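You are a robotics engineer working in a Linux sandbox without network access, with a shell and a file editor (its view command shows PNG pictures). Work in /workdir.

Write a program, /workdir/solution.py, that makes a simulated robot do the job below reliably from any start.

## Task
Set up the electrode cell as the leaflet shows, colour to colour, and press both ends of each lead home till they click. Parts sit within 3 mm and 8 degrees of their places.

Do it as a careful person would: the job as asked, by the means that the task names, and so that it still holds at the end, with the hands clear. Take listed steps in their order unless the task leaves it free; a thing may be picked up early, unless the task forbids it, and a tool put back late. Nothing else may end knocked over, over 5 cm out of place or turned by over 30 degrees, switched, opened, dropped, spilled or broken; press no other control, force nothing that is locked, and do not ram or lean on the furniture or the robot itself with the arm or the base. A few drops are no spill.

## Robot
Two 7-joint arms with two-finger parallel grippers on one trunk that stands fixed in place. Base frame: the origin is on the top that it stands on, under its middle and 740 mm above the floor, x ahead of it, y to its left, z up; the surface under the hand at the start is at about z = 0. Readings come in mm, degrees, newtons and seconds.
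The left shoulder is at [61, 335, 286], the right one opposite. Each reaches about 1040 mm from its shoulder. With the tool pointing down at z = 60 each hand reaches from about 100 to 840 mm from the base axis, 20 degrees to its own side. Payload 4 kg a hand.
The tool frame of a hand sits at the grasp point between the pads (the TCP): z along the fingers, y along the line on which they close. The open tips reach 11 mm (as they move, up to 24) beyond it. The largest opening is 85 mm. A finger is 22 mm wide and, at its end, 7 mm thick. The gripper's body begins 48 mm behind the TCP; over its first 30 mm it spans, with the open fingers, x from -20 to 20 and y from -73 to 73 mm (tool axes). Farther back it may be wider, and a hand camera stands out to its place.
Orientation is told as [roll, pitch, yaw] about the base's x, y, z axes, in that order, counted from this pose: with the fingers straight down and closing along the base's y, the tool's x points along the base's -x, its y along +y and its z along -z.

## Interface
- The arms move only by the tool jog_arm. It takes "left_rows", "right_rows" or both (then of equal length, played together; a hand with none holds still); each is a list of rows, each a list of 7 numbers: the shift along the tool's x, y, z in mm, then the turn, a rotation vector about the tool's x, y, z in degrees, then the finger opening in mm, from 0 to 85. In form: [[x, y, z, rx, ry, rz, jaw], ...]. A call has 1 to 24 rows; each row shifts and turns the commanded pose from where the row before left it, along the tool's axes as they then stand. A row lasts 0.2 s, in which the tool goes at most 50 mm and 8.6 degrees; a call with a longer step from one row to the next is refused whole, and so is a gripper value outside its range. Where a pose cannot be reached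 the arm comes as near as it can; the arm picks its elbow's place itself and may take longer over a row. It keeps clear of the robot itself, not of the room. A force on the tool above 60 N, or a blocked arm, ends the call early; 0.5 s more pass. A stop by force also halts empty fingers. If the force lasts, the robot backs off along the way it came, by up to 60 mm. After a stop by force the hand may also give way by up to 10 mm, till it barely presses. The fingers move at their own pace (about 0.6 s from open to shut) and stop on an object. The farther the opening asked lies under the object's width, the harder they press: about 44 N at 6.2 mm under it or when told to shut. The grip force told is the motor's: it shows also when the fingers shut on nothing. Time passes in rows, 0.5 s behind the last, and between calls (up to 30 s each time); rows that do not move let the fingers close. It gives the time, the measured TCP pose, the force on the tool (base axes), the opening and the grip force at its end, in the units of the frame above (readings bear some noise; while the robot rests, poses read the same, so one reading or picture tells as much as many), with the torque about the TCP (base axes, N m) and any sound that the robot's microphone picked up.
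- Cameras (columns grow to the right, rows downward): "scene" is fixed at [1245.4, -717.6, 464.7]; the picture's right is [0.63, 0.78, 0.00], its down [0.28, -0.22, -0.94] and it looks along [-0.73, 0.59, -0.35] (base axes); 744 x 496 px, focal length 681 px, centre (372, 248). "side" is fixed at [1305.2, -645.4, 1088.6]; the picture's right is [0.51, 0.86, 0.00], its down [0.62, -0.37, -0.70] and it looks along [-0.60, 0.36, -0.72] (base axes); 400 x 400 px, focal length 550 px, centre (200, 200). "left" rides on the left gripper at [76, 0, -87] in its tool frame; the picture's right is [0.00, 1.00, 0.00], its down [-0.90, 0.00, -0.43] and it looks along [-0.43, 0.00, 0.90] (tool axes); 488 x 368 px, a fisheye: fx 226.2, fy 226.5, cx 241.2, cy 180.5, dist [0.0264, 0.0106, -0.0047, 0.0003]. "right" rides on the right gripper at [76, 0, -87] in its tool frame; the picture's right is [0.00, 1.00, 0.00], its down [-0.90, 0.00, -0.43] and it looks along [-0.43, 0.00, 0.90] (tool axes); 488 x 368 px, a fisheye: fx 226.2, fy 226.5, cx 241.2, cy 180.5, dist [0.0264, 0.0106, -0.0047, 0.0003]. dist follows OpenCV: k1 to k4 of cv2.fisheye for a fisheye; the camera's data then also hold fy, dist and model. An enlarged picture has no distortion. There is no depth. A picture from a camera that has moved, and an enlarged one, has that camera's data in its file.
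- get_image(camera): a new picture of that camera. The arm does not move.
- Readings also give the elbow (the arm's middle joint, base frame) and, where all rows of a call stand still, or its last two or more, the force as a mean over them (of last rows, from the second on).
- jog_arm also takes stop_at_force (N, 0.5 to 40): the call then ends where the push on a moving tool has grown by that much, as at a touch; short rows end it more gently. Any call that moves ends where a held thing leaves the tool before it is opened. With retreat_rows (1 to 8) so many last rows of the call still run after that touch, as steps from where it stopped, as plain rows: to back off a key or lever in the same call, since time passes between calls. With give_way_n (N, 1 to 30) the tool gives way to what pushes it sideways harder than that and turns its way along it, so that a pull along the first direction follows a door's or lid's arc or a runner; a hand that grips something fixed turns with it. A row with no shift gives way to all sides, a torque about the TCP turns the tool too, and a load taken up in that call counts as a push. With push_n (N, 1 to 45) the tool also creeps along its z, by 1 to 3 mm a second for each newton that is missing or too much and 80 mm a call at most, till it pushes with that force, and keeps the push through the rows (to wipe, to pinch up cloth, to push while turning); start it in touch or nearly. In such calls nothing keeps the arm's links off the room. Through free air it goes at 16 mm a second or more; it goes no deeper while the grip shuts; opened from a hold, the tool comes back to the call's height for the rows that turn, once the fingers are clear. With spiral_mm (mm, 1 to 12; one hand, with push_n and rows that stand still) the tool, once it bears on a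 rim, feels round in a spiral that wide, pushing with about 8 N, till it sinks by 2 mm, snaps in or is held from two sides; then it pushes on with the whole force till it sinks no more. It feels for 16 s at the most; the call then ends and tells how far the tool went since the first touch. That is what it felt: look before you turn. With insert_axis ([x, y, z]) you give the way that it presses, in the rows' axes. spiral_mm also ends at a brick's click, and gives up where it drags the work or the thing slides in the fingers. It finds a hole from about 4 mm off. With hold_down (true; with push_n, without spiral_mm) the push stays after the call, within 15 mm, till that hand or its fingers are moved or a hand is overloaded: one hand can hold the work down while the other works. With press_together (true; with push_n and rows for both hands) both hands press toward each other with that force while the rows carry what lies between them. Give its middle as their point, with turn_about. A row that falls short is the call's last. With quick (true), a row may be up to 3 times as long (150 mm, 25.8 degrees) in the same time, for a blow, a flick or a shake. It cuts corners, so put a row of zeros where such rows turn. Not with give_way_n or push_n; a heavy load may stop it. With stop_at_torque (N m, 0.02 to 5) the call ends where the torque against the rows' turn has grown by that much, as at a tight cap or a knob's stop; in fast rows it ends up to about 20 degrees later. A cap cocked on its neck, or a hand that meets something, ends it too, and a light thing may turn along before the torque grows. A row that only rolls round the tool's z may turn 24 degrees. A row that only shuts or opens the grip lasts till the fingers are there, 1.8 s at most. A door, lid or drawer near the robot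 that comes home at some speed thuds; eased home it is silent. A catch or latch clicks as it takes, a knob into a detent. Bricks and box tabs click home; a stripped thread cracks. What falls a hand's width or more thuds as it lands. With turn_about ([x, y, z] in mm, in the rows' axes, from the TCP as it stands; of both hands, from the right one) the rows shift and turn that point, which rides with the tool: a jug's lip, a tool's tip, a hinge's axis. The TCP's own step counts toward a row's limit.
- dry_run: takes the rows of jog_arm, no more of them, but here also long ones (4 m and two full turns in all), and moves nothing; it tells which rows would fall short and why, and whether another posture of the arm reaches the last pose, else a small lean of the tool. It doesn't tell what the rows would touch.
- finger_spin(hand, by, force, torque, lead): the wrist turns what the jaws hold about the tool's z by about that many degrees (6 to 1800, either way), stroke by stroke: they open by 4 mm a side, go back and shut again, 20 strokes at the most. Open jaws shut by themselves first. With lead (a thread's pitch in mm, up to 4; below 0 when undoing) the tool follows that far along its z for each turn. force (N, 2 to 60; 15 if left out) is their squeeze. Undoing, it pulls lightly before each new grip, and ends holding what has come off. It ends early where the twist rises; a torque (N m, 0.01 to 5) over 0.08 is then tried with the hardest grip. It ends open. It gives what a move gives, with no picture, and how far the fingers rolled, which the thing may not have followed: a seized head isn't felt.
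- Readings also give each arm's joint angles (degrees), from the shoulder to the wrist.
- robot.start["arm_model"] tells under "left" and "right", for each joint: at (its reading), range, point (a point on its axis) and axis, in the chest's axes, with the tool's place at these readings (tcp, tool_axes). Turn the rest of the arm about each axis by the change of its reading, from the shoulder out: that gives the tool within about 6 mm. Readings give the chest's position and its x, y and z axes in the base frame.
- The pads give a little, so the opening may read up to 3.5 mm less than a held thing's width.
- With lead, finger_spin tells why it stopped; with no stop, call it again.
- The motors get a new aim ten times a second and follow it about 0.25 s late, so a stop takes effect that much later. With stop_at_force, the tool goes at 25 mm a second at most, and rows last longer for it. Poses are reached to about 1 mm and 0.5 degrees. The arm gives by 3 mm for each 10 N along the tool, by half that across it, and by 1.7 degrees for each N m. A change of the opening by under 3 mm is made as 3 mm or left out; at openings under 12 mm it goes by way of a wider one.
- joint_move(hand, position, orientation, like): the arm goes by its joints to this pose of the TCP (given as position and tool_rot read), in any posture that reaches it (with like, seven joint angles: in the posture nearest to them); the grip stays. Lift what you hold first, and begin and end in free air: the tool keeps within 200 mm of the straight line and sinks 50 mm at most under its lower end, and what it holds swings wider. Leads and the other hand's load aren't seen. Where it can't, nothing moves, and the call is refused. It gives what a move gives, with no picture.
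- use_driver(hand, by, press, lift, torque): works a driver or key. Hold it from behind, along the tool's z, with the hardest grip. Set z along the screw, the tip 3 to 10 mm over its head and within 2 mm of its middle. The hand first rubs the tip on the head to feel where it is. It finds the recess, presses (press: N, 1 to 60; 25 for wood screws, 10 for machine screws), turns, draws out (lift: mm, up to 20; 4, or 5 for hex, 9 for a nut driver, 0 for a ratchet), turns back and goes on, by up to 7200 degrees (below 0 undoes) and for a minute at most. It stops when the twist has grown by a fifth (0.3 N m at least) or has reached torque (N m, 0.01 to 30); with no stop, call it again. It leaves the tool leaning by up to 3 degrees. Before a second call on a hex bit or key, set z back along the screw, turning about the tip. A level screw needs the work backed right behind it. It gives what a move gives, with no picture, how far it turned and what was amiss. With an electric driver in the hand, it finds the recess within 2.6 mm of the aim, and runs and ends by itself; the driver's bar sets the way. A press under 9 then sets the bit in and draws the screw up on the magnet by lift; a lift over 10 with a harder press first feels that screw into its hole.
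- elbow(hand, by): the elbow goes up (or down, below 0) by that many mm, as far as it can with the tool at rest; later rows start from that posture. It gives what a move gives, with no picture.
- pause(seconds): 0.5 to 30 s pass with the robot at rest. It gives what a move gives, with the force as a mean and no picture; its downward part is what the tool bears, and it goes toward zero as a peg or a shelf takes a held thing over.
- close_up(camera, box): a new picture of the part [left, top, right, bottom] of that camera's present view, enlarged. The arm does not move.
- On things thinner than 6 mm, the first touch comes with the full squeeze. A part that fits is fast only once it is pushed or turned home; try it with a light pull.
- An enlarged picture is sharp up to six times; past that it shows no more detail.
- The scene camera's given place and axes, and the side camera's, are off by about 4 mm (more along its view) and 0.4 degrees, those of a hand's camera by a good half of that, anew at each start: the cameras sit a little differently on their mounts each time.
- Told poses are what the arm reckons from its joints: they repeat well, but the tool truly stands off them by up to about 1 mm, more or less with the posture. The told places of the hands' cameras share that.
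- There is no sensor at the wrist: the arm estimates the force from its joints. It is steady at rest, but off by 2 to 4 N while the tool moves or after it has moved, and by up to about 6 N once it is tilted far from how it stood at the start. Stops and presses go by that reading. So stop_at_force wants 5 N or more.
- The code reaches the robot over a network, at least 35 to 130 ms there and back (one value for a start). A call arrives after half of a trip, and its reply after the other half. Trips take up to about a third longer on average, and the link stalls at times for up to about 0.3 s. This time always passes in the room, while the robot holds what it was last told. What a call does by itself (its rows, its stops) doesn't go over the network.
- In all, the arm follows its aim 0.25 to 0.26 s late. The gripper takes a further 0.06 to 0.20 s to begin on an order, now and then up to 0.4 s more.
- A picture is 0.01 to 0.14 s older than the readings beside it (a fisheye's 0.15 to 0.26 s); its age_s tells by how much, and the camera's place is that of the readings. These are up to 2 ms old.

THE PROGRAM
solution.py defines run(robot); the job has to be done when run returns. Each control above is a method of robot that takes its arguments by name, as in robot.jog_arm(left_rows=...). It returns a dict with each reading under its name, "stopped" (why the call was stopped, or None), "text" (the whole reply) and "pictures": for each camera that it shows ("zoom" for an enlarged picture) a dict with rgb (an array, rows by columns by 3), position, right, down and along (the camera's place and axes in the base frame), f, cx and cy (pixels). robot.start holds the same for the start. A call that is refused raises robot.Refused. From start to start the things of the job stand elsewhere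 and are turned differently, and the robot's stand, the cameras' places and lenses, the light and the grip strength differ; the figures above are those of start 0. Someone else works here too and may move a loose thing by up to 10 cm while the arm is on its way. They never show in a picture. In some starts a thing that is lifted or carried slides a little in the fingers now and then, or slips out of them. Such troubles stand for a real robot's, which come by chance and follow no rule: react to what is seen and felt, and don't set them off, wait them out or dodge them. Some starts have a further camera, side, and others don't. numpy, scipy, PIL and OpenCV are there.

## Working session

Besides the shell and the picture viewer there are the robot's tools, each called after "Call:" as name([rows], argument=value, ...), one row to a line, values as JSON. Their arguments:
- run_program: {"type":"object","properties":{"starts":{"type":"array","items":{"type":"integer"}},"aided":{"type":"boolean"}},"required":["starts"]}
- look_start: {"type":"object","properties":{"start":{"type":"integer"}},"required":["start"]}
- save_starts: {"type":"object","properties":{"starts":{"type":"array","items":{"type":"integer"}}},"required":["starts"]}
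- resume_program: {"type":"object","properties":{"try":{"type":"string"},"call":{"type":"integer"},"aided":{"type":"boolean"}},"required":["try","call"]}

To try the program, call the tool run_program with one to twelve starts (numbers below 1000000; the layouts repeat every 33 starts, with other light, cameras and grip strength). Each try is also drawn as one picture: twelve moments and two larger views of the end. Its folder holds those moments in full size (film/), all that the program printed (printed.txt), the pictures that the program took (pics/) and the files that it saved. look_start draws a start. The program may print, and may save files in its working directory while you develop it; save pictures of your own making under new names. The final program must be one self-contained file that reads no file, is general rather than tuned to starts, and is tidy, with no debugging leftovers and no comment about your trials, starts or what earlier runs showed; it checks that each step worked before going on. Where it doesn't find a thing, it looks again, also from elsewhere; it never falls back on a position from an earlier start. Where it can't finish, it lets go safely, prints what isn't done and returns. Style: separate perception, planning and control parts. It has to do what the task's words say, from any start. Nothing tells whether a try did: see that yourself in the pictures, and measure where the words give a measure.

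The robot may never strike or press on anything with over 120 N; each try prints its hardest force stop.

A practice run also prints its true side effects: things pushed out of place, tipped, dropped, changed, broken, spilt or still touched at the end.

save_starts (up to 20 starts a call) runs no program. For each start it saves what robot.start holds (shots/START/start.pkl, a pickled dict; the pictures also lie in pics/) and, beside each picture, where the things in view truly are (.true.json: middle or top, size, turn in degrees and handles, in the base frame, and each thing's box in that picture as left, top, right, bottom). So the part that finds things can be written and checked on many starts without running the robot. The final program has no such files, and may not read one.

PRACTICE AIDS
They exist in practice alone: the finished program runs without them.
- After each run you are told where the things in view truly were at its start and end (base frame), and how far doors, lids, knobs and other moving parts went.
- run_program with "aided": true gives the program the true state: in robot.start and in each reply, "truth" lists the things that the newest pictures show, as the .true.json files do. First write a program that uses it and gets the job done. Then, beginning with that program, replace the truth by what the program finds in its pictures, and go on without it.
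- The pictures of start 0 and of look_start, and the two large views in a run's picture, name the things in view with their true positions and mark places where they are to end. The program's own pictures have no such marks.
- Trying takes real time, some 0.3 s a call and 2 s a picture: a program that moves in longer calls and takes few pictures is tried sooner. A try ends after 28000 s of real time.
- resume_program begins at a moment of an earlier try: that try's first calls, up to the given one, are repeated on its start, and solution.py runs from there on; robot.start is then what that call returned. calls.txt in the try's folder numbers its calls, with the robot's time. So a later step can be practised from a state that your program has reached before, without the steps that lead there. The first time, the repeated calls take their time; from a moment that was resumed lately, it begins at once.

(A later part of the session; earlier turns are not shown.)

```bash
cd /workdir; cat src/d_motion.py
```

```text
# ======================================================================================
# Planning
# ======================================================================================

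class Arm:
    """Kinematics of one arm."""

    UPPER, FORE, WRIST = 421.0, 314.0, 310.0
    SWIVELS = np.array([0.0, -22, 22, -45, 45, -70, 70])

    def __init__(self, model, chest):
        self.limits = np.radians(model["range"])
        self.limits[3, 0] = np.radians(12)                # never quite stretched
        self.axes = unit(model["axis"]) @ chest[:3, :3].T
        self.points = carry(chest, model["point"])
        self.tool = chest @ pose(model["tcp"], np.array(model["tool_axes"]).T)
        self.tool, self.points, self.axes = self.forward(-np.radians(model["at"]))
        self.shoulder = np.r_[self.points[0, :2], self.points[1, 2]]
        self.base = frame(Z, np.cross(self.axes[1], Z))
        self.signs = np.sign([a @ self.base[:, 2 - i % 2] for i, a in enumerate(self.axes)])

    def forward(self, q):
        """Tool pose, and a point and the direction of each joint's axis."""
        turns = turn(self.axes, np.degrees(q))
        joints = pose(self.points - (turns @ self.points[..., None])[..., 0], turns)
        T, points, axes = np.eye(4), [], []
        for i in range(7):
            T = T @ joints[..., i, :, :]
            points.append(carry(T, self.points[i]))
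            axes.append(T[..., :3, :3] @ self.axes[i])
        return T @ self.tool, np.stack(points, -2), np.stack(axes, -2)

    def solve(self, T, q, rounds=4):
        """The joint angles nearest to q that reach T, and by how much they miss it."""
        for _ in range(rounds):
            now, points, axes = self.forward(q)
            error = np.r_[(origin(T) - origin(now)) / 300, np.radians(rotvec(T[:3, :3] @ now[:3, :3].T))]
            J = np.c_[np.cross(axes, origin(now) - points) / 300, axes].T
            step = J.T @ np.linalg.solve(J @ J.T + 3e-4 * np.eye(6), error)
            q = q + step * min(1.0, 0.3 / max(abs(step).max(), 1e-9))
        return q, 300 * norm(error)

    def slack(self, q):
        """Degrees from each joint to its nearer end."""
        return np.degrees(np.minimum(q - self.limits[:, 0], self.limits[:, 1] - q))

    def follow(self, q, path, slack=3.0):
        """The joint angles along a path of poses, or None if the arm can't follow it."""
        slack = np.minimum(slack, self.slack(q) - 0.5)
        track = []
        for T in path:
            q, miss = self.solve(T, q, 3)
            if miss > 3 or (self.slack(q) < slack).any():
                return None
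            track.append(q)
        return np.array(track)

    def postures(self, T):
        """Joint angles for each swivel of the elbow and either bend of the wrist; the elbows."""
        reach = (origin(T) - self.WRIST * axis(T, 2) - self.shoulder)[..., None, :] @ self.base
        length = norm(reach)[..., None]
        u = reach / length
        along = np.minimum((length ** 2 + self.UPPER ** 2 - self.FORE ** 2) / (2 * length), self.UPPER - 1e-3)
        up = unit(Z - u * u[..., 2:])
        swivel = np.radians(self.SWIVELS)[:, None]
        out = up * np.cos(swivel) + np.cross(u, up) * np.sin(swivel)
        elbow = u * along + out * np.sqrt(self.UPPER ** 2 - along ** 2)
        upper, fore = unit(elbow), unit(reach - elbow)
        hinge = unit(np.cross(out, u)) * self.signs[3]
        a1 = np.degrees(np.arctan2(upper[..., 1], upper[..., 0]))
        a2, a4 = angle(upper, Z), angle(upper, fore) * self.signs[3]
        R = turn(Z, a1) @ turn(Y, a2)
        hinge = (hinge[..., None, :] @ R)[..., 0, :]
        a3 = np.degrees(np.arctan2(-hinge[..., 0], hinge[..., 1]))
        R = R @ turn(Z, a3) @ turn(Y, a4)
        back = abs(a3) > 110                              # the same place with the shoulder leaning back
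        a1, a2, a3 = a1 + 180 * back, np.where(back, -a2, a2), a3 + 180 * back
        W = R.swapaxes(-1, -2) @ self.base.T @ T[..., None, :3, :3] @ self.tool[:3, :3].T @ self.base
        a5 = np.degrees(np.arctan2(W[..., 1, 2], W[..., 0, 2]))
        a6 = np.degrees(np.arccos(np.clip(W[..., 2, 2], -1, 1)))
        a7 = np.degrees(np.arctan2(W[..., 2, 1], -W[..., 2, 0]))
        q = np.concatenate([np.stack([a1, a2, a3, a4, a5, a6, a7], -1),
                            np.stack([a1, a2, a3, a4, a5 + 180, -a6, a7 + 180], -1)], -2)
        return np.radians((q * self.signs + 180) % 360 - 180), elbow @ self.base.T + self.shoulder

    def raised(self, T, height):
        """A pose lifted to at least this height, and drawn in as far as the arm's length asks."""
        T = shifted(T, Z * max(0.0, height - T[2, 3]))
        reach = origin(T) - self.WRIST * axis(T, 2) - self.shoulder
        excess = norm(reach[:2]) - np.sqrt(max((self.UPPER + self.FORE - 13) ** 2 - reach[2] ** 2, 0))
        return shifted(T, -unit(reach * [1, 1, 0]) * max(excess, 0))

    def links(self, elbow, wrist):
        """Spheres round the upper arm and the forearm."""
        s = np.linspace(0, 1, 6)[:-1, None]
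        elbow, wrist = elbow[..., None, :], wrist[..., None, :]
        parts = np.broadcast_arrays(elbow + 0.7 * s * (self.shoulder - elbow), elbow + (s + 0.1) * (wrist - elbow))
        return np.concatenate(parts, -2), 65.0

    def spheres(self, q):
        T, points, _ = self.forward(q)
        return self.links(points[..., 3, :], origin(T) - self.WRIST * axis(T, 2))

    def best_postures(self, stations, world):
        """For rows of poses, each to be passed in one posture: its joint angles and its cost."""
        q, elbow = self.postures(stations)
        slack = self.slack(q).min(1)
        wrist = origin(stations) - self.WRIST * axis(stations, 2)
        room = np.tile(world.clearance(*self.links(elbow, wrist[..., None, :])).min(1), 2)
        cost = (np.exp(-np.maximum(slack, 0) / 12).sum(-1) * 3 + np.tile(abs(self.SWIVELS), 2) / 45
                + (abs(q[:, 0, :, 4]) / 2.5) ** 4 + np.exp(-np.maximum(room, 0) / 25))
        cost[(slack.min(-1) < 6) | (room < 0) | (np.ptp(q, axis=1).max(-1) > 1.2)] = np.inf
        best, rows = cost.argmin(1), np.arange(len(q))
        return q[rows, 0, best], cost[rows, best]


FINGERS = box([-14, 14], [-60, 60], [-60, 26])          # where they may be, in the tool frame


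def hand_spheres(opening, load=None):
    """Spheres that cover gripper, camera, wrist and what is held: centres (tool frame), radii."""
    face, tip = opening / 2, tip_reach(opening)
    knuckle, corner = (face + 7.5, tip - 44.5), (face + 25.5, tip - 51)
    crank = np.array([55.2, -63.5]) + opening / 85 * np.array([6.9, -23.8])
    rows = []
    for start, end, count, xs, radius in [
            ((face + 3.5, tip - 3.5), (face + 3.5, tip - 34), 6, (-7.5, 0, 7.5), 3.5),
            ((face + 9.5, tip - 10.5), (face + 9.5, tip - 38), 5, (-3, 3), 4.2),
            (knuckle, corner, 3, (-7, 7), 9), (corner, crank, 4, (-6, 6), 11),
            (crank, (30.6, -83.5), 2, (0,), 17), (knuckle, (13.2, -77.5), 3, (-12, 12), 10)]:
        for y, z in np.linspace(start, end, count):
            rows += [(x, side * y, z, radius) for x in xs for side in (-1, 1)]
    rows += [(0, y, -82, 25) for y in (-20, 20)] + [(0, 0, z, 49) for z in (-122, -150)]
    rows += [(0, 0, z, 58) for z in (-190, -230, -270, -310)]
    rows += [(-41, y, z, 20) for y in (-7, 7) for z in (-99, -113)] + [(79, 0, -102, 27), (52, 0, -115, 22)]
    rows = np.array(rows) if load is None else np.r_[rows, load]
    return rows[:, :3], rows[:, 3]


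def swing(A, B, s, long_way):
    """Rotations between those of two poses: the tool's z swings over while it rolls evenly."""
    hinge, degrees = unit(np.cross(axis(A, 2), axis(B, 2))), angle(axis(A, 2), axis(B, 2))
    rest = (turn(hinge, degrees) @ A[:3, :3]).T @ B[:3, :3]
    roll = np.degrees(np.arctan2(rest[1, 0], rest[0, 0]))
    roll -= 360 * np.sign(roll) * long_way
    return turn(hinge, s * degrees) @ A[:3, :3] @ turn(Z, s * roll), degrees + abs(roll)


def plan_route(arm, world, spheres, start, q, stations, posture, cruise):
    """Ways to the first of the stations, from where the arm can go on through the others.

    Each way is a list of legs: (poses, None) for rows, (pose, joint angles) for a joint move.
    """
    goal = stations[0]
    onward = np.concatenate([[goal]] + [straight(a, b) for a, b in zip(stations, stations[1:])])
    need = np.minimum(12.0, world.room(np.array([start, goal]), spheres) - 1)
    below = max((spheres[1] - spheres[0] @ T[2, :3]).max() for T in (start, goal))
    lowest = max(min(start[2, 3], goal[2, 3]), cruise + below)
    heights = [lowest] + [h for h in (110, 160, 200, 240, 290, 350, 420, 480) if h > lowest + 15]

    def clear(tools, track=None):
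        off = origin(tools)[:, None] - origin(np.array([start, goal]))
        wanted = need + 0.15 * norm(off[..., :2]) + np.minimum(0.15 * abs(off[..., 2]), np.maximum(2 - need, 0))
        wanted = np.minimum(12.0, wanted.min(1))
        return ((world.room(tools, spheres) >= wanted).all()
                and (track is None or world.clearance(*arm.spheres(track)).min() > -8))

    def vertical(A, B):
        return straight(A, B, 20) if gap(A, B)[0] > 1e-6 else np.zeros((0, 4, 4))

    for long_way in (False, True):
        tries = 0
        for height in heights:
            A, B = arm.raised(start, height), arm.raised(goal, height)
            count = int(np.ceil(max(1, gap(A, B)[0] / 21, swing(A, B, 1.0, long_way)[1] / 4)))
            s = np.arange(1, count + 1) / count
            across = pose(origin(A) + s[:, None] * (origin(B) - origin(A)), swing(A, B, s, long_way)[0])
            legs = [vertical(start, A), across, vertical(B, goal)]
            if tries < 2 and clear(np.concatenate(legs)):
                tries += 1
                rows = np.concatenate([leg[::-2][::-1] for leg in legs])
                track = arm.follow(q, np.concatenate([rows, onward]))
                if track is not None and world.clearance(*arm.spheres(track)).min() > -8:
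                    yield [(rows, None)]
                    break
    for height in heights:
        A, B = arm.raised(start, height), arm.raised(goal, height)
        up, down = vertical(start, A), vertical(B, goal)
        rise, sink = arm.follow(q, [start, *up]), arm.follow(arm.solve(goal, posture)[0], [goal, *vertical(goal, B)])
        if rise is None or sink is None:
            continue
        track = np.linspace(rise[-1], sink[-1], 49)
        tools = arm.forward(track)[0]
        if clear(np.concatenate([up, tools[1:-1], down]), track):
            chord = np.linspace(origin(A), origin(B), 49)
            wide = norm(origin(tools) - chord).max() > 140 or tools[:, 2, 3].min() < min(A[2, 3], B[2, 3]) - 35
            hops = [(tools[i], track[i]) for i in (16, 32) if wide] + [(B, sink[-1])]
            yield [(up, None), *hops, (down, None)]


def plan_view(arm, world, q, target, distance, steepness=(90, 75, 60), avoid=(), toward=None, spare=18.0):
    """Hand poses and postures to see a target from, best first, and not along the ways to avoid."""
    bearing, elevation, roll = grid(np.arange(0, 360, 30), steepness, np.arange(0, 360, 30))
    way = heading(bearing, elevation)
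    cost = abs(elevation - steepness[0]) / (25 if len(steepness) > 2 else 3)
    keep = world.in_sight(target + way * distance, target, spare) & ((elevation < 90) | (bearing == 0))
    for other in avoid:
        keep &= angle(way, other) > 28
    if toward is not None:
        keep &= angle(way, toward) < 65
        cost += angle(way, toward) / 20
    way, roll, cost = way[keep], roll[keep], cost[keep]
    R = frame(-way, X) @ turn(Z, roll) @ turn(Y, 17.0 if distance < 300 else 3.0)
    tools = pose(target + way * distance - R @ origin(CAMERA), R)
    room = world.room(tools, hand_spheres(85))
    tools, cost = tools[room > 14], cost[room > 14]
    if not len(tools):
        return []
    postures, strain = arm.best_postures(tools[:, None], world)
    cost += strain + abs(postures - q).max(-1) * 1.2
    return [(tools[i], postures[i]) for i in np.argsort(cost)[:4] if np.isfinite(cost[i])]
```

```bash
cd /workdir; cat src/e_plan.py
```

```text
class Handling(NamedTuple):
    """How a kind of part is gripped, by its round body, and put in."""
    width: float
    body: tuple                         # the stretch of its axis that the pads may hold
    bite: float                         # how much of that they should
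    steepest: float                     # how far the fingers may lean from that axis as it goes in
    gape: float                         # the opening to come with, the one to hold with and the one to let go with
    hold: float
    leave: float
    lift: float                         # how far it is lifted clear
    entry: float                        # how far it goes into its seat
    mouth: float                        # how far the seat's mouth lies behind the seated part's origin
    catch: float                        # how far before its seat it meets a catch


HOVER = 60.0                            # the hand takes a last look from so far before a grasp
STANDOFF = 16.0                         # and with the part so far before its seat's mouth
STRADDLE = 34.0                         # the opening with one finger inside the glass and one outside
CORD_GAPE = 16.0                        # the opening to come to a cable with
HANDLING = {
    "glass": Handling(56, (25, 60), 22, 30, 72, 52, 66, 15, 11, 11, 0),
    "magnet": Handling(19, (0, 11), 4, 0, 29, 15.5, 21, 15, 45, 45, 0),
    "lid": Handling(60, (8, 22), 12, 30, 76, 55, 70, 15, 10, 8, 0),
    "electrode": Handling(12, (-14, 14), 17, 105, 22, 6, 18, 48, 44, -14, 0),
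    "connector": Handling(15, (-10.5, 10.5), 13, 105, 22, 5, 21, 25, 10, -15, 5),
    "plug": Handling(12, (-7, 14), 19, 105, 20, 3, 18, 25, 14, -14, 5),
}


def centred(name, held):
    """How a round part lies in the tool frame once the pads have closed on its sides or its ends."""
    along = axis(held, 2)
    flat = unit(along * (Y if abs(along[1]) > 0.75 else X + Z))
    place = middle(name, held) if name != "lid" else origin(held)
    R = turn(unit(np.cross(along, flat)), angle(along, flat))
    return pose(place * [1, 0, 1], R) @ shifted(held, -place)


def load_spheres(name, held):
    """Spheres round a part that lies so in the tool frame."""
    rows = []
    for T, half, _ in placed(held, KINDS[name].solids):
        radius = min(half)
        spans = [np.linspace(radius - h, h - radius, int(np.ceil((h - radius) / radius * 1.5)) + 1) for h in half]
        rows += [(*centre, radius) for centre in carry(T, block(*spans))]
    return np.array(rows)


def covered(G, stations, tip):
    """Which of these places on a part's axis the pads cover."""
    line = carry(invert(G), stations[:, None] * Z)
    return (abs(line[..., 0]) < 10.5) & (line[..., 2] < tip - 1.5) & (line[..., 2] > tip - 30)


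def grasps(name, T, least=0.45):
    """Tool poses on a part, in its own frame, and how poor a hold each gives."""
    how, upright = HANDLING[sort_of(name)], abs(T[2, 2]) > 0.7
    low, high = how.body
    if upright:
        rolls, stations = np.arange(0, 180, 15), high - np.array([0.5, 0.75][:1 + (name != "magnet")]) * how.bite
    else:                                                 # close level with the table
        rolls, stations = np.degrees(np.arctan2(T[2, 1], T[2, 0])) + np.array([0, -10, 10]), np.arange(low - 6, high + 7, 2)
    roll, tilt, station, flip = grid(rolls, np.arange(-150, 151, 15), stations, [0, 180])
    keep = abs(tilt) <= (45 if upright else 150)
    roll, tilt, station, flip = roll[keep], tilt[keep], station[keep], flip[keep]
    G = pose(station[:, None] * Z, turn(Z, roll) @ turn(Y, tilt) @ DOWN @ turn(Z, flip))
    tools, tip = T @ G, tip_reach(how.width)
    down = -tools[:, 2, 2]
    corner = 11 * abs(tools[:, 2, 0]) + (how.gape / 2 + 7) * abs(tools[:, 2, 1])
    floor = T[2, 3] - (how.width / 2 if not upright else 100 if sort_of(name) == "electrode" else 0)
    depth = np.minimum(np.interp(abs(tilt), [0, 90], [how.bite / 2, 7]),
                       (tools[:, 2, 3] - corner - floor - 2) / np.maximum(down, 0.05))
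    G = G @ pose((depth - tip)[:, None] * Z)
    held = 0.5 * covered(G, np.arange(low + 0.25, high, 0.5), tip).sum(1)
    cost = (12 if how.catch and least > 0.3 else 4) * (1 - np.minimum(held / (0.88 * how.bite - 0.5), 1)) + (1 - down) + 5 * abs(tools[:, 2, 1])
    keep = (held >= least * how.bite) & (down > 0.45)
    G, cost = G[keep], cost[keep]
    own = Obstacles(KINDS[name].solids[1:], -np.inf)
    cost += squeeze(np.minimum(*(own.room(G, hand_spheres(w)) for w in (how.gape, how.width))) + 0.5) / 2
    return G[np.isfinite(cost)], cost[np.isfinite(cost)]


def squeeze(room):
    """The cost of having so little room."""
    return np.where(room > 0.3, 4 * np.exp(-np.maximum(room, 0) / 2.5), np.inf)


def backed(tools, distance):
    return tools @ pose(-distance * Z)


def cheapest(cost, likeness=None):
    """The indices of the finite costs, lowest first; of those that are alike, only the lowest."""
    order = np.argsort(cost)[:np.isfinite(cost).sum()]
    if likeness is None or not len(order):
        return order
    return order[np.sort(np.unique(np.round(likeness[order]), axis=0, return_index=True)[1])]


def manner(name, G):
    """What tells grasps apart as a part goes in: their roll doesn't, unless the part's own does."""
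    return np.c_[G[:, 2, 0] * 10, G[:, 2, 2] * 10, G[:, 2, 3] / 2, G[:, 0, :2] * 10 * (name == "lid"),
                 G[:, 0, :3] * (sort_of(name) == "connector")]


def reach_costs(arm, world, tools, gape):
    """Postures and costs to come to these tool poses with open fingers, and to lift from them."""
    postures, cost = arm.best_postures(np.stack([backed(tools, HOVER), tools, shifted(tools, 50 * Z)], 1), world)
    live = np.isfinite(cost)
    cost[live] += 2 * squeeze(np.min([world.room(backed(tools[live], d), hand_spheres(gape)) for d in (0, 20, HOVER)], 0))
    return postures, cost


def shunned(scene, tools):
    """The cost of trying again much like what went wrong."""
    return sum(5 * np.exp(-(distance / 30) ** 2 - (degrees / 20) ** 2)
               for distance, degrees in (gap(miss, tools) for miss in scene.misses))


def tangle(tools, gape, strands):
    """The cost of the cables and ends that would get between the open fingers, or under them."""
    local, radii = carry(invert(tools), strands[:, :3]), strands[:, 3]
    behind = tip_reach(gape) + 1 + radii - local[..., 2]
    x, y = abs(local[..., 0]) - radii, abs(local[..., 1]) - radii - gape / 2
    within = (behind > 0) & (x < np.interp(behind, [36, 46], [12, 22]))
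    between, under = within & (y < 0), within & (y < np.interp(behind, [0, 8, 38, 48], [8, 14, 15, 36]))
    flat, thick = strands[:, 2] < 4.5, radii > 3.6
    return np.maximum(between * np.where(flat, 4, 14), under * np.where(thick, 10, np.where(flat, 1, 2.5))).max(-1, initial=0)


def pick_costs(arm, scene, name, tools, gape):
    """Postures and costs to take a part from where it is with the hand at these poses."""
    world = scene.obstacles([name], -5)
    postures, cost = reach_costs(arm, world, tools, gape)
    live = np.isfinite(cost)
    lifted = np.min([world.room(shifted(tools[live], height * Z), hand_spheres(gape - 6)) for height in (18, 36, 54)], 0)
    cost[live] += squeeze(lifted + 1) + shunned(scene, tools[live]) + tangle(tools[live], gape, scene.strands(name))
    return postures, cost


def is_overhung(scene, name):
    """Whether a loose end of a lead would catch on something as it is lifted."""
    if sort_of(name) not in TAILS:
        return False
    spheres = load_spheres(name, scene.poses[name])
    return scene.obstacles([name], -5).clearance(spheres[:, :3] + np.arange(15, 70, 8)[:, None, None] * Z, spheres[:, 3]).min() < -1


def seat_costs(arm, scene, name, G, goals):
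    """Postures and costs to put a part, gripped so, into each of the goals."""
    host, how = SEATS[name][0], HANDLING[sort_of(name)]
    world = scene.obstacles([name, host if host != "potentiostat" else "glass"], -5)
    tools = goals @ G
    before = shifted(tools, axis(goals[0], 2) * (how.entry + STANDOFF))
    postures, cost = arm.best_postures(np.stack([before, tools, backed(tools, 40)], 1), world)
    if angle(axis(G, 2), -Z) > how.steepest + 1:
        cost += np.inf
    live = np.isfinite(cost)
    if live.any():
        closed, open_ = hand_spheres(how.width), hand_spheres(how.leave)
        cost[live] += squeeze(np.min([world.room(before[live], closed), world.room(tools[live], closed),
                                      *(world.room(backed(tools[live], d), open_) for d in (0, 15, 40))], 0))
    return postures, cost


def seat_options(scene, name):
    """The poses that a part may take in its seat, and their costs."""
    sort, seat = sort_of(name), scene.seat(name)
    goals = seat @ spin(Z, np.arange(0, 360, 360 if sort == "lid" else 5 if sort == "connector" else 10))
    cost = np.zeros(len(goals))
    if sort == "magnet":                                  # the fingers don't reach the glass's floor
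        goals = shifted(goals, 11.5 * Z)
    if sort == "connector":                               # its cable should run clear of the pins, toward its plug
        others = [carry(scene.seat(other), 20 * Z) for other in SEATS if "electrode" in other and other != SEATS[name][0]]
        cable = carry(goals, 6 * Z + np.arange(10, 50, 4)[:, None] * X)
        cost += 2.5 * np.exp(-(norm((cable[:, :, None] - others)[..., :2]).min((1, 2)) / 13) ** 2)
        plug_at = origin(scene.seat(name.replace("connector", "plug")) @ pose(150 * Z))
        cost += (angle(axis(goals, 0), (plug_at - origin(seat)) * [1, 1, 0]) / 130) ** 2
    return goals, cost


class Plan(NamedTuple):
    cost: float = np.inf                # infinity if there is no way
    grasp: np.ndarray = None            # the tool in the part's frame
    gape: float = 0.0
    pick_posture: np.ndarray = None
    goal: np.ndarray = None             # the part's pose
    place_posture: np.ndarray = None


def plan_seat(arm, scene, name, grasp, posture):
    """The best way for a part that is gripped so to go into its seat, from about this posture."""
    goals, goal_costs = seat_options(scene, name)
    postures, cost = seat_costs(arm, scene, name, grasp, goals)
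    cost += goal_costs + 0.5 * abs(postures - posture).max(1)
    return Plan(cost.min(), grasp, HANDLING[sort_of(name)].gape, posture, goals[cost.argmin()], postures[cost.argmin()])


def plan_install(arm, scene, name):
    """The best way to take a part from where it is to its seat."""
    T, best = scene.poses[name], Plan()
    G, hold_costs = grasps(name, T)
    if not len(G) or is_overhung(scene, name):
        return best
    picks, costs = pick_costs(arm, scene, name, T @ G, HANDLING[sort_of(name)].gape)
    costs += hold_costs
    for i in cheapest(costs, manner(name, G)):
        if costs[i] + 0.5 < best.cost:
            plan = plan_seat(arm, scene, name, G[i], picks[i])
            best = min(best, plan._replace(cost=plan.cost + costs[i]), key=lambda one: one.cost)
    return best


def free_spots(scene, name):
    """Places on the table before the potentiostat to put a part down on, and the cost of how hemmed in they are."""
    x, y = grid(np.arange(-190, 171, 60), [-150, -195, -240])
    places = carry(scene.poses["potentiostat"], np.c_[x, y, 0 * x]) * [1, 1, 0]
    room = Obstacles(scene.obstacles([name]).solids, -np.inf).distance(places + 8 * Z) - KINDS[name].size
    cost = 2 * np.exp(-room / 25)
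    for colour in LEADS:
        ends = [origin(scene.poses[end]) * [1, 1, 0] for end in ends_of(colour) if end in scene.poses and end != name]
        if ends:
            cost += 4 * np.exp(-norm(places[:, None] - np.linspace(ends[0], ends[-1], 20)).min(1) / 35)
    return places[room > 10], cost[room > 10]


def handy_poses(arm, scene, name):
    """Poses on the free spots, and the costs of taking a part from them to its seat."""
    T, how, world = scene.poses[name], HANDLING[sort_of(name)], scene.obstacles([name], -5)
    places, crowding = free_spots(scene, name)
    if abs(T[2, 2]) < 0.7:
        height, R = how.width / 2, frame(axis(T, 2) * [1, 1, 0], axis(T, 0))
    else:
        height, R = T[2, 3] - scene.ground(name), T[:3, :3]
    spot, yaw = grid(range(len(places)), np.arange(0, 360, 30))
    poses = pose(places[spot.astype(int)] + height * Z, turn(Z, yaw) @ R)
    goals, goal_costs = seat_options(scene, name)
    G, hold_costs = grasps(name, pose(height * Z, R))
    kinds = cheapest(hold_costs, manner(name, G))[:60]
    rest = np.array([hold_costs[i] + (seat_costs(arm, scene, name, G[i], goals)[1] + goal_costs).min() for i in kinds])
    cost = np.full(len(poses), np.inf)
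    for i in cheapest(rest)[:4 * bool(len(poses))]:
        cost = np.minimum(cost, rest[i] + reach_costs(arm, world, poses @ G[kinds[i]], how.gape)[1])
    return poses, cost + crowding[spot.astype(int)]


def plan_fetch(arm, scene, name):
    """The best way to put a part down where it is handy. For that any hold will do, also one by its
    ends or a skew one, in which the closing fingers turn it. The cost is that of going on from there,
    or that of the grip if it is greater."""
    T, how, world = scene.poses[name], HANDLING[sort_of(name)], scene.obstacles([name], -5)
    poses, onward = handy_poses(arm, scene, name)
    G, hold_costs = grasps(name, T, 0.2)
    if not len(G) or not np.isfinite(onward).any() or is_overhung(scene, name):
        return Plan()
    poses, onward = poses[np.isfinite(onward)], onward[np.isfinite(onward)]
    distance, degrees = gap(T, poses)
    stations = np.arange(-30.0, 30)
    pads = covered(G, stations, tip_reach(how.width))
    off_middle = abs(pads @ stations) / pads.sum(1)
    holds = [(0, 0)] if abs(T[2, 2]) > 0.7 else [(0, skew) for skew in (0, -15, 15, -30, 30, -45, 45)]
    holds += [(90, skew) for skew in (0, -15, 15, -30, 30) if len(holds) > 1 and sort_of(name) == "connector"]
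    best, lowest = Plan(), np.inf
    for across, skew in holds:
        K, gape = spin(T[2, :3], across + skew), how.gape + across / 12 + 32 * np.sin(np.radians(abs(skew)))
        picks, costs = pick_costs(arm, scene, name, T @ K @ G, gape)
        costs += hold_costs + (skew / 22) ** 2 + across / 90 + (off_middle / 2) ** 2 * bool(across or skew)
        costs += squeeze(np.minimum(Obstacles(KINDS[name].solids, -np.inf).room(K @ G, hand_spheres(gape)) + 2,
                                    Obstacles(KINDS[name].solids[1:], -np.inf).room(K @ G, hand_spheres(gape - 7)) + 2))
        grips = spin(T[2, :3], across) @ G
        for i in cheapest(costs, np.c_[G[:, :3, 2] * 10, G[:, :3, 0]])[:3]:
            if costs[i] + onward.min() < lowest:
                postures, cost = reach_costs(arm, world, poses @ grips[i], gape)
                cost += costs[i] + onward + distance / 250 + degrees / 90 + 0.5 * abs(postures - picks[i]).max(1)
                if cost.min() < lowest:
                    j, lowest = cost.argmin(), cost.min()
                    best = Plan(max(onward[j], costs[i] - 2), K @ G[i], gape, picks[i], poses[j], postures[j])
    return best


class Hoist(NamedTuple):
    """A way to move an end of a lead by its cable."""
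    cost: float = np.inf
    tool: np.ndarray = None             # the pose to grip the cable at
    pick_posture: np.ndarray = None
    hang: float = 0.0                   # how far the end dangles below the fingers
    touchdown: np.ndarray = None        # the pose at which it meets the table again
    release: np.ndarray = None          # and the one at which it lies there
    place_posture: np.ndarray = None


def plan_hoist(arm, scene, name):
    """The best way to lift an end that the fingers can't get at, and to lay it out on a free spot."""
    world, tip = scene.obstacles([name], -5), tip_reach(CORD_GAPE)
    places, directions, lengths = scene.cord(name)
    near = np.flatnonzero((lengths > 10) & (lengths < 150))
    which, tilt, bearing, roll = grid(near[np.argsort(lengths[near])][::2], [0, 20, 40], np.arange(0, 360, 45), np.arange(0, 360, 22.5))
    which, R = which.astype(int), turn(Z, bearing) @ turn(Y, tilt) @ DOWN @ turn(Z, roll)
    askew = abs(directions[which, None] @ R)[:, 0]
    corner = 11 * abs(R[:, 2, 0]) + (CORD_GAPE / 2 + 7) * abs(R[:, 2, 1])
    depth = np.minimum(7.0, (places[which, 2] + 1.5 - corner) / -R[:, 2, 2])
    keep = (askew[:, 1] < 0.4) & (askew[:, 2] < 0.8) & (depth > 1.5) & ((tilt > 0) | (bearing == 0))
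    which, tools = which[keep], backed(pose(places[which], R), (tip - depth)[:, None])[keep]
    spots, crowding = free_spots(scene, name)
    if not len(tools) or not len(spots):
        return Hoist()
    strands = np.concatenate([rows[(rows[:, 3] > 3.6) | (colour != colour_of(name))] for colour, rows in scene.cables.items()])
    picks, costs = reach_costs(arm, world, tools, CORD_GAPE)
    costs += (3 * askew[keep, 1] + (7 - depth[keep]) / 4 + lengths[which] / 30 + shunned(scene, tools) + tangle(tools, CORD_GAPE, strands)
              + squeeze(np.min([world.room(shifted(tools, height * Z), hand_spheres(0)) for height in (20, 40, 60)], 0)))
    spot, yaw = grid(range(len(spots)), np.arange(0, 360, 45))
    spots, crowding = spots[spot.astype(int)], crowding[spot.astype(int)] + 3 * np.exp(-norm(spots - origin(scene.poses[name]))[spot.astype(int)] / 60)
    best = Hoist()
    for i in cheapest(costs)[:4]:
        length, toward_cell = lengths[which[i]] + KINDS[name].size, unit((origin(scene.seat("glass")) - spots) * [1, 1, 0] * [1, 0.2, 0])
        R = turn(Z, yaw) @ tools[i, :3, :3]
        touchdown = pose(spots + (length + KINDS[name].size + tip) * Z, R)
        release = pose(spots + length * toward_cell + (tip + 14) * Z, R)
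        postures, cost = arm.best_postures(np.stack([touchdown, release, backed(release, 50)], 1), world)
        cost += (costs[i] + crowding + abs(postures - picks[i]).max(1) + angle(heading(yaw), X) / 90
                 + squeeze(np.min([world.room(T, hand_spheres(CORD_GAPE)) for T in (touchdown, release)], 0) / 4))
        if cost.min() < best.cost:
            j = cost.argmin()
            best = Hoist(cost[j], tools[i], picks[i], length + KINDS[name].size, touchdown[j], release[j], postures[j])
    return best


def plan_touch(arm, world, places):
    """The tool pose and the posture to bear down on one of these places with closed fingertips."""
    which, tilt, bearing, roll = grid(range(len(places)), [0, 15, 30], np.arange(0, 360, 45), np.arange(0, 360, 45))
    R = turn(Z, bearing) @ turn(Y, tilt) @ DOWN @ turn(Z, roll)
    corner = 11 * abs(R[:, 2, 0]) + 7 * abs(R[:, 2, 1])
    tools = backed(pose(places[which.astype(int)] + corner[:, None] * Z, R), tip_reach(0))
    postures, cost = arm.best_postures(np.stack([backed(tools, HOVER), tools], 1), world)
    cost += tilt / 30 + squeeze(np.min([world.room(backed(tools, d), hand_spheres(0)) for d in (0, HOVER)], 0) / 8)
    return [(tools[i], postures[i]) for i in cheapest(cost)[:6]]


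def plan_press(arm, scene, name):
    """Tool poses and postures to press on an end that is in its seat: on a connector's top, or on the
    shoulder of a plug, with the fingers round its tail."""
    T, world = scene.poses[name], scene.obstacles([name, SEATS[name][0]] if sort_of(name) == "connector" else [name])
    if sort_of(name) == "connector":
        return plan_touch(arm, world, carry(T, 10.5 * Z)[None])
    behind = carry(T, (14 + 11) * Z) + (tip_reach(7) - 8) * Z
    tools = pose(behind, frame(-Z, axis(scene.seat(name), 2) * [[1], [-1]]))
    postures, cost = arm.best_postures(np.stack([backed(tools, HOVER), tools], 1), world)
    return [(tools[i], postures[i]) for i in cheapest(cost)]


def plan_nudge(arm, scene):
    """How to drag the magnet toward the middle of the glass with one fingertip on its top, while the other
    finger stays outside the wall. Gives the tool poses at both ends of the stroke, and the posture."""
    glass, magnet = (origin(scene.poses[name]) for name in ("glass", "magnet"))
    bearing, flip, face, share = grid(np.arange(0, 360, 15), [0, 180], np.arange(11, 16), [1, 0.7, 0.5, 0.25])
    spheres, half = hand_spheres(STRADDLE), share[:, None] * (glass - magnet) * [0.5, 0.5, 0]
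    midway = pose(glass + heading(bearing) * (face + STRADDLE / 2)[:, None] + (15 + tip_reach(STRADDLE)) * Z,
                  turn(Z, bearing + 90 + flip) @ DOWN)
    strokes = np.stack([shifted(midway, -half), shifted(midway, half)], 1)
    beside = abs(carry(invert(strokes[:, 0]), magnet))
    off_top = np.hypot(np.maximum(beside[:, 0] - 10, 0), np.maximum(abs(beside[:, 1] - STRADDLE / 2 - 3.5) - 3.5, 0))
    points = carry(strokes, spheres[0]) - glass
    wall = np.hypot(norm(points[..., :2]) - 26.5, np.maximum(points[..., 2] - 58.5, 0)) - 1.5 - spheres[1]
    world = scene.obstacles(["glass", "magnet"])
    postures, cost = arm.best_postures(strokes, world)
    cost += squeeze(wall.min((1, 2))) + squeeze(world.room(strokes, spheres).min(1)) + squeeze(6.5 - off_top) + 4 * (1 - share)
    if cost.min() == np.inf:
        raise Trouble("no finger gets at the magnet")
    return strokes[cost.argmin()], postures[cost.argmin()]
```

```bash
cd /workdir; cat src/f_hand.py src/g_observer.py
```

```text
# ======================================================================================
# Control
# ======================================================================================

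class Link:
    """The robot, with its newest reply and readings, and a count of the clicks that it heard."""

    def __init__(self, robot):
        self.robot, self.reply, self.readings, self.clicks = robot, robot.start, dict(robot.start), 0

    def call(self, control, **arguments):
        try:
            self.reply = getattr(self.robot, control)(**arguments)
        except self.robot.Refused as refusal:
            raise Trouble(f"{control} was refused: {refusal}") from None
        self.readings.update(self.reply)
        self.clicks += bool(re.search(r"heard:.*(snap|click)", self.reply["text"]))
        return self.reply

    def colour_cast(self, camera):
        return colour_cast(self.call("get_image", camera=camera)["pictures"][camera]["rgb"])

    def close_up(self, camera, place, radius):
        """An enlarged picture of a ball round a place, which is given in the camera's frame."""
        lens = self.robot.start["pictures"][camera]
        half, size = lens["f"] * np.arctan(radius / norm(place)), np.array(lens["rgb"].shape[1::-1])
        spot = np.clip(project(place, *optics(lens)), min(half, 60), size - min(half, 60))
        corners = np.r_[np.maximum(spot - half, 0), np.minimum(spot + half, size)]
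        return self.call("close_up", camera=camera, box=[int(round(c)) for c in corners])["pictures"]["zoom"]


class SceneCamera:
    """The fixed camera, which sees from the side what a hand's camera sees from above."""

    def __init__(self, link):
        self.link, self.told = link, camera_pose(link.robot.start["pictures"]["scene"])
        self.correction, self.cast = np.eye(4), link.colour_cast("scene")

    def picture(self, target, radius):
        picture = self.link.close_up("scene", carry(invert(self.correction @ self.told), target), radius)
        return View(picture, self.correction, self.cast)


class Hand:
    """One arm with its gripper and camera."""

    def __init__(self, link, name):
        start = link.robot.start
        self.link, self.name = link, name
        self.arm = Arm(start["arm_model"][name], pose(start["chest position"], np.array(start["chest axes"]).T))
        self.correction = np.eye(4)     # from the camera's told place to its true one
        self.cast = np.ones(3)
        self.aim = self.pose            # the commanded pose
        self.jaw = min(self.opening, 85.0)
        self.load = None                # spheres round what is held

    def reading(self, what):
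        return self.link.readings[f"{self.name}_{what}"]

    @property
    def pose(self):
        R = Rotation.from_euler("xyz", self.reading("tool_rot"), degrees=True).as_matrix()
        return pose(self.reading("position"), R @ DOWN)

    @property
    def joints(self):
        return np.radians(self.reading("joint angles"))

    @property
    def opening(self):
        return self.reading("opening")

    @property
    def force(self):
        return np.array(self.reading("force"))

    def spheres(self):
        return hand_spheres(self.opening, self.load)

    def solids(self):
        """This arm as an obstacle for the other."""
        tool, points, _ = self.arm.forward(self.joints)
        limbs = [post(a - 50 * unit(b - a), b + 50 * unit(b - a), 60) for a, b in (points[[1, 3]], points[[3, 5]])]
        return limbs + placed(tool, [post(-360 * Z, -100 * Z, 60), box([-62, 106], [-28, 28], [-140, -75]),
                                     box([-22, 22], [-76, 76], [-110, 25])])

    def jog(self, rows, **options):
        rows = [[float(v) for v in row] + [float(self.jaw)] for row in rows]
        return self.link.call("jog_arm", **{f"{self.name}_rows": rows}, **options)

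    def follow(self, path, **options):
        """Go through these poses; tells whether the arm got to the last one."""
        for first in range(0, len(path), 24):
            poses = np.array([self.aim, *path[first:first + 24]])
            steps = invert(poses[:-1]) @ poses[1:]
            reply = self.jog(np.c_[origin(steps), rotvec(steps[:, :3, :3])], **options)
            if reply["stopped"] or "out of reach" in reply["text"]:
                self.aim = self.pose
                if "on the row's line" in reply["text"]:
                    line = np.concatenate([straight(a, b, 0.2) for a, b in zip(poses, poses[1:])])
                    self.aim = line[norm(origin(line) - origin(self.pose)).argmin()]
                return False
            self.aim = poses[-1]
        return True

    def go(self, goal, step=45.0, **options):
        return self.follow(straight(self.aim, goal, step), **options)

    def feel(self, goal, step=2.5, force=6.0):
        """Go slowly till the tool touches something; tells whether it got there untouched."""
        return self.go(goal, step, stop_at_force=force)

    def line_up(self, goal, way, distances):
        """Come along a line to these distances before a goal. The arm lags behind its aim, steadily
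        while it keeps its way: gives the aim that takes the tool to the goal."""
        aim = goal
        for distance in distances:
            if not self.feel(shifted(aim, -distance * way), 5):
                raise Trouble("something is in the hand's way")
            aim = self.aim @ invert(self.pose) @ goal
        return aim

    def seek(self, way):
        """Feel round, pressing lightly, for the hole whose rim the load bears on."""
        self.jog(np.zeros((2, 6)), push_n=8, spiral_mm=4, insert_axis=(way @ self.pose[:3, :3]).tolist())
        self.aim = self.pose

    def press(self, goal, way, idle, limit):
        """Push on toward a goal step by step till it clicks, or the force has grown from the idle one by
        the limit, or the tool is well past the goal. Tells whether the limit was reached."""
        clicks = self.link.clicks
        for _ in range(40):
            push = (idle - self.force) @ way
            if self.link.clicks > clicks or push > limit or origin(self.pose - goal) @ way > 5:
                break
            sideways = self.force - idle + way * push
            self.go(shifted(self.aim, 2 * way + unit(sideways) * np.clip(norm(sideways) / 8 - 0.4, 0, 0.8)))
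        return push > limit

    def hold_down(self, force):
        self.jog(np.zeros((2, 6)), push_n=force, hold_down=True)
        self.aim = self.pose

    def ease(self, way):
        """Take back the part of the aim that only presses along this way."""
        self.go(shifted(self.aim, way * min(origin(self.pose - self.aim) @ way, 0)))

    def rest(self, seconds=0.5):
        self.link.call("pause", seconds=seconds)

    def grip(self, jaw):
        self.jaw = float(np.clip(jaw, 0, 85))
        self.jog([np.zeros(6)])

    def joint_move(self, goal, posture):
        angles = Rotation.from_matrix(goal[:3, :3] @ DOWN).as_euler("xyz", degrees=True)
        reply = self.link.call("joint_move", hand=self.name, position=origin(goal).tolist(),
                               orientation=angles.tolist(), like=np.degrees(posture).tolist())
        arrived = not reply["stopped"] and max(gap(self.pose, goal)) < 6
        self.aim = goal if arrived else self.pose
        return arrived

    def travel(self, world, stations, posture, cruise=0.0):
        """Go clear of everything to the first of the stations; tells whether there was a way."""
        if max(gap(self.aim, self.pose)) > 2.5:
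            self.aim = self.pose
        for _ in range(3):
            start = self.aim
            for legs in plan_route(self.arm, world, self.spheres(), start, self.joints, stations, posture, cruise):
                try:
                    if all(self.follow(T) if like is None else self.joint_move(T, like) for T, like in legs):
                        return True
                except Trouble:
                    pass
                if self.link.reply["stopped"]:
                    raise Trouble("the arm was stopped on its way")
                if gap(start, self.aim)[0] > 0:
                    break
            else:
                if world.room(start, self.spheres()) > 12 or not self.feel(shifted(start, 60 * Z), 5, 10):
                    break
        return False

    def view(self, picture):
        return View(picture, self.pose @ self.correction @ invert(self.pose), self.cast)

    def picture(self, target, radius):
        """An enlarged picture of a ball round the target."""
        self.rest()
        return self.view(self.link.close_up(self.name, carry(invert(self.pose @ CAMERA), target), radius))


class Observer:
    """Takes a hand's camera where it is needed, and keeps the scene up to date."""

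    TILES = ((520, 140), (180, 140), (860, 140), (700, -110))       # ahead, and toward the open side
    FINE = (3.0, 2.2, 1.6, 1.2, 1.0)

    def __init__(self, hand, scene):
        self.hand, self.scene, self.scene_camera = hand, scene, SceneCamera(hand.link)

    def stand_over(self, target, distance, steepness, **wishes):
        hand, world = self.hand, self.scene.obstacles()
        for scale in (1.0, 1.35, 1.8):
            for tool, posture in plan_view(hand.arm, world, hand.joints, target, distance * scale, steepness, **wishes):
                if hand.travel(world, [tool], posture, self.scene.cruise()):
                    return
        raise Trouble("there is no place to look from")

    def look(self, target, radius, distance=200.0, steepness=(75, 90, 60, 45), **wishes):
        self.stand_over(target, distance, steepness, **wishes)
        return self.hand.picture(target, radius)

    def survey(self, steepness=(90, 75, 60)):
        """Pictures of the whole table."""
        views = []
        for x, y in self.TILES:
            target = np.array([x, y * self.scene.open_side, 0.0])
            self.stand_over(target, 520, steepness, spare=340)
            if not self.scene.poses and not views:
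                self.hand.cast = self.hand.link.colour_cast(self.hand.name)
            views.append(self.hand.picture(target, 290))
        return views

    def calibrate(self):
        """Learn the camera's true place by rolling the hand over the ring."""
        hand, world, series = self.hand, self.scene.obstacles(), []
        ring = self.scene.poses["potentiostat"] @ pose(RING + 11 * Z)
        model = [(corners - RING - 11 * Z, look) for corners, look in KINDS["potentiostat"].model[:2]]
        hand.grip(30)
        for height in (250, 95):
            tools = pose(origin(ring) + height * Z, DOWN @ turn(Z, np.arange(0, 360, 15)))
            postures, cost = hand.arm.best_postures(tools[:, None], world)
            cost += 3 * abs(postures[:, 6])
            if cost.min() < np.inf and hand.travel(world, [tools[cost.argmin()]], postures[cost.argmin()]):
                sightings = []
                for roll in (-110, 0, 110):
                    hand.go(tools[cost.argmin()] @ spin(Z, roll))
                    T, share = fit(model, [hand.picture(origin(ring), 50)], ring, (5, 5, 5, 0.3, 0.3, 0.01), (8, 6, 4, *self.FINE))
                    sightings += [(hand.pose, origin(T))] * int(share > 0.4)
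                series.append(sightings)
        hand.correction = calibrate(series, ring[2, 3])

    def align_scene_camera(self):
        """Move the scene camera so that it sees the potentiostat where the hand's camera does."""
        camera, T = self.scene_camera, self.scene.poses["potentiostat"]
        view = camera.picture(carry(T, [70, -30, 60]), 110)
        guesses = T @ pose(block([-8, 0, 8], [0], [-8, 0, 8]))
        found, share = best_fit(FRONT, [view], guesses, (6, 6, 6, 0.01, 0.01, 0.01), 10)
        if share > 0.25:
            camera.correction = pose(origin(T - found)) @ camera.correction

    def sketch(self, names, views, area=TABLE):
        """Note roughly where these things are."""
        for name in names:
            self.scene.poses.pop(name, None)
        for name in names:
            for T in self.candidates(name, views, area)[:1]:
                self.scene.note(name, T)

    def candidates(self, name, views, area=TABLE):
        """Where the views may show a thing, best first, but not where another is known to be."""
        rivals = [middle(other, T) for other, T in self.scene.poses.items()
                  if other != name and name != "holder"
                  and (other in self.scene.seated or "electrode" in other or other in ("potentiostat", "lid"))]
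        return [T for T, share in self.scene.search(name, views, area)
                if share > 0.6 * KINDS[name].enough and all(norm(middle(name, T) - rival) > 14 for rival in rivals)]

    def inspect(self, name, T, sides=1):
        """Look closely where a thing may be, from so many sides if it doesn't show. If it is there,
        measure its pose from two sides and note it."""
        kind, seen = self.scene.kinds[name], []
        distance, spare = max(200.0, 2.6 * kind.size), min(kind.size + 5, 60)
        for _ in range(sides + 1):
            target = middle(name, T)
            views = [self.look(target, kind.size + 25, distance, avoid=seen, spare=spare)]
            found, share = max([fit(kind.model, views, T, self.freedom(name, T), (5.0, 4.0, *self.FINE)),
                                *self.scene.search(name, views, around(target, kind.size + 30), 3)], key=lambda one: one[1])
            if share > 0.8 * kind.enough:
                T = found
                if norm(middle(name, T) - target) < 20:
                    break
            else:
                seen.append(views[0].eye - target)
                if len(seen) == sides:
                    return False
        views.append(self.look(middle(name, T), kind.size + 20, distance, (65, 80, 50), avoid=[views[0].eye - target], spare=spare))
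        T, share = fit(kind.model, views, T, self.freedom(name, T), (5.0, 4.0, *self.FINE))
        if share > kind.enough:
            self.scene.note(name, T)
        return share > kind.enough

    def inspect_end(self, name, place):
        """Look round a place from three sides and note the cables there; and the end of a lead, if it is there."""
        scene = self.scene
        bulky = scene.solids(["potentiostat", "holder", "leaflet", "glass", "lid"])
        for _ in range(2):
            views, screens = [], []
            for steepness in ((75, 90, 60, 45), (60, 75, 45), (60, 75, 45)):
                with suppress(Trouble) if len(views) == 2 else nullcontext():
                    views.append(self.look(place, 110, 250, steepness, avoid=[view.eye - place for view in views], spare=30))
                    screens.append(Obstacles(bulky + placed(self.hand.pose, [FINGERS]), -np.inf))
            scene.cables = {colour: coloured_places(colour, views, screens) for colour in LEADS}
            if name not in scene.find_ends(colour_of(name), views):
                return False
            place, aimed_at = origin(scene.poses[name]), place
            if norm(place - aimed_at) < 45:
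                break
        return True

    @staticmethod
    def freedom(name, T):
        """How far a rough pose may be off: what stands keeps its height and stays upright."""
        return (3, 3, 3, 8, 8, 8) if abs(T[2, 2]) < 0.99 else (3, 3, 0.7, 0.2, 0.2, 4)

    def clues(self, name):
        """Where a thing may be, and from how many sides to look there: where it was last seen, then
        round there, then all over the table."""
        scene = self.scene
        if name in scene.poses:
            last = scene.poses[name]
            yield last, 1
            scene.lose(name, origin(last))
        if name in scene.hints:
            place = scene.hints.pop(name)
            nearby = self.look(place, 190, 380, (90, 75, 60), spare=150)
            yield from zip(self.candidates(name, [nearby], around(place, 220)), (2, 1, 1))
        for steepness in ((90, 75, 60), (60, 75, 45)):
            yield from zip(self.candidates(name, self.survey(steepness)), (3, 2, 1, 1))

    def locate(self, name):
        tried = []
        for T, sides in self.clues(name):
            with suppress(Trouble):
                if sort_of(name) not in TAILS:
                    if self.inspect(name, T, sides):
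                        return
                elif sum(norm(origin(T) - place) < 30 for place in tried) < (1 if sides < 3 else 2):
                    tried.append(origin(T))
                    if self.inspect_end(name, origin(T)):
                        return
        raise Trouble(f"the {name} isn't found")

    def refine(self, name, target=None, radius=None):
        """Correct a thing's pose by a picture from where the hand is; tells whether it shows there."""
        kind, T = self.scene.kinds[name], self.scene.poses[name]
        view = self.hand.picture(middle(name, T) if target is None else target, radius or kind.size + 10)
        spread = (1.5, 1.5, 0.3, 0.3, 0.3, 2)
        T, share = fit(kind.model, [view], T, spread, self.FINE)
        if share > 0.6 * kind.enough:
            self.scene.note(name, T)
        return share > 0.6 * kind.enough

    def misaim(self, name, held):
        """How far the hand has to move beyond the plan for the held part to meet its seat, going by
        pictures that show both."""
        scene, sort, host, tool = self.scene, sort_of(name), SEATS[name][0], self.hand.pose
        how, host_pose = HANDLING[sort], scene.poses[host]
        mouth, tip = carry(scene.seat(name), how.mouth * Z), (how.mouth - how.entry) * Z
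        if sort == "electrode":
            self.refine(host, mouth, 45)
            return origin(scene.poses[host] - host_pose)
        if sort not in TAILS:
            return np.zeros(3)
        model = [RINGS[colour_of(name)]] if sort == "plug" else KINDS[host].model
        weights, pulls = np.eye(3) / 2.0 ** 2, np.zeros(3)
        for camera in (self.hand, self.scene_camera):
            view = camera.picture(mouth + 12 * axis(scene.seat(name), 2), 45)
            found, share = fit(model, [view], host_pose, (2, 2, 2, 0.01, 0.01, 0.01), (4.0, *self.FINE), count=80)
            shift, error = origin(found - host_pose), 0.4
            if camera is self.hand and share < 0.35:
                shift, error = np.zeros(3), 1.2
            elif camera is not self.hand:
                guess = shifted(tool @ held, shift)
                part, part_share = fit(KINDS[name].model, [view], guess, (1.5, 1.5, 1.5, 0.3, 3, 0.3), self.FINE, tool[:3, :3])
                shift, error = carry(guess, tip) - carry(part, tip), 0.4 if share > 0.3 and part_share > 0.12 else np.inf
            weight = (np.eye(3) - np.outer(unit(mouth - view.eye), unit(mouth - view.eye))) / error ** 2
            weights, pulls = weights + weight, pulls + weight @ shift
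        return np.linalg.solve(weights, pulls)

    def find_sockets(self):
        """Correct the potentiostat's pose by a look at its front."""
        T, seen = self.scene.poses["potentiostat"], []
        target = carry(T, [SOCKETS["red"], -60, 48])
        for _ in range(3):
            view = self.look(target, 95, 250, (45, 60), toward=Z - 1.5 * axis(T, 1), avoid=seen, spare=60)
            guesses = T @ pose(block([0], [-5, 5, 15], [0]))
            found, share = best_fit(FRONT, [view], guesses, (5, 5, 0.3, 0.05, 0.05, 3), 8)
            if share > 0.35:
                return self.scene.note("potentiostat", found)
            seen.append(view.eye - target)
        raise Trouble("the sockets aren't found")

    def look_into_glass(self):
        """Note where the glass in the ring is, and the magnet in it; tells which of them are there."""
        scene, seat = self.scene, self.scene.seat("glass")
        view = self.look(origin(seat), 48, 200, (90, 80), spare=80)
        glass, share = fit(GLASS_FLOOR, [view], seat, (1, 1, 1, 0.1, 0.1, 0.01), self.FINE)
        if share < 0.3 or gap(glass, seat)[0] > 4:
            return []
        scene.note("glass", pose(origin(glass) * [1, 1, 0] + seat[2, 3] * Z, seat[:3, :3]))
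        guesses = scene.seat("magnet") @ pose(block([-10, 0, 10], [-10, 0, 10], [0]))
        magnet, share = best_fit(MAGNET_IN_GLASS, [view], guesses, (5, 5, 0.1, 0.01, 0.01, 0.01), 7)
        if share < 0.7:
            return ["glass"]
        scene.note("magnet", magnet)
        return ["glass", "magnet"]

    def check(self, name):
        """Look, from several sides if need be, whether a part is in its seat, and note its pose if so."""
        if name in ("glass", "magnet"):
            return name in self.look_into_glass()
        kind, seat, sort, seen = KINDS[name], self.scene.seat(name), sort_of(name), []
        if sort == "connector" and name in self.scene.poses and abs(self.scene.poses[name][2, 2]) > 0.7:
            seat = pose(origin(seat), frame(axis(seat, 2), axis(self.scene.poses[name], 0)))
        target, model = middle(name, seat), kind.model[:2] if sort == "plug" else kind.model
        spread, leeway = ((3, 3, 1, 3, 3, 0.01), 8) if sort == "connector" else ((1.5, 1.5, 1.5, 2, 2, 2), 3.5)
        for _ in range(3):
            view = self.look(target, kind.size + 15, 200, (60, 75, 45), avoid=seen, spare=min(kind.size, 40))
            T, share = fit(model, [view], seat, spread, (5.0, 4.0, *self.FINE), seat[:3, :3])
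            if share > kind.enough and gap(T, seat)[0] < leeway and gap(T, seat)[1] < 8:
                self.scene.note(name, T)
                return True
            seen.append(view.eye - target)
        return False

    def in_hand(self, name, held):
        """How a part lies in the tool frame, as it is seen between the fingers. It may have slid or swung in them."""
        kind, tool = KINDS[name], self.hand.pose
        view = self.hand.picture(middle(name, tool @ held), kind.size + 15)
        T, share = fit(kind.model, [view], tool @ held, (1.5, 0.5, 0.7, 0.4, 2, 1), self.FINE, tool[:3, :3])
        x, z, swing = grid([-5, 0, 5], [-5, 0, 5], [-40, -20, 0, 20, 40])
        pads = pose((tip_reach(self.hand.opening) - 5) * Z)
        guesses = tool @ pads @ pose(np.c_[x, 0 * x, z], turn(Y, swing)) @ invert(pads) @ held
        other, other_share = best_fit(kind.model, [view], guesses, (3, 0.5, 3, 0.4, 10, 1), 4, tool[:3, :3])
        return invert(tool) @ (other if other_share > share + 0.15 else T)
```

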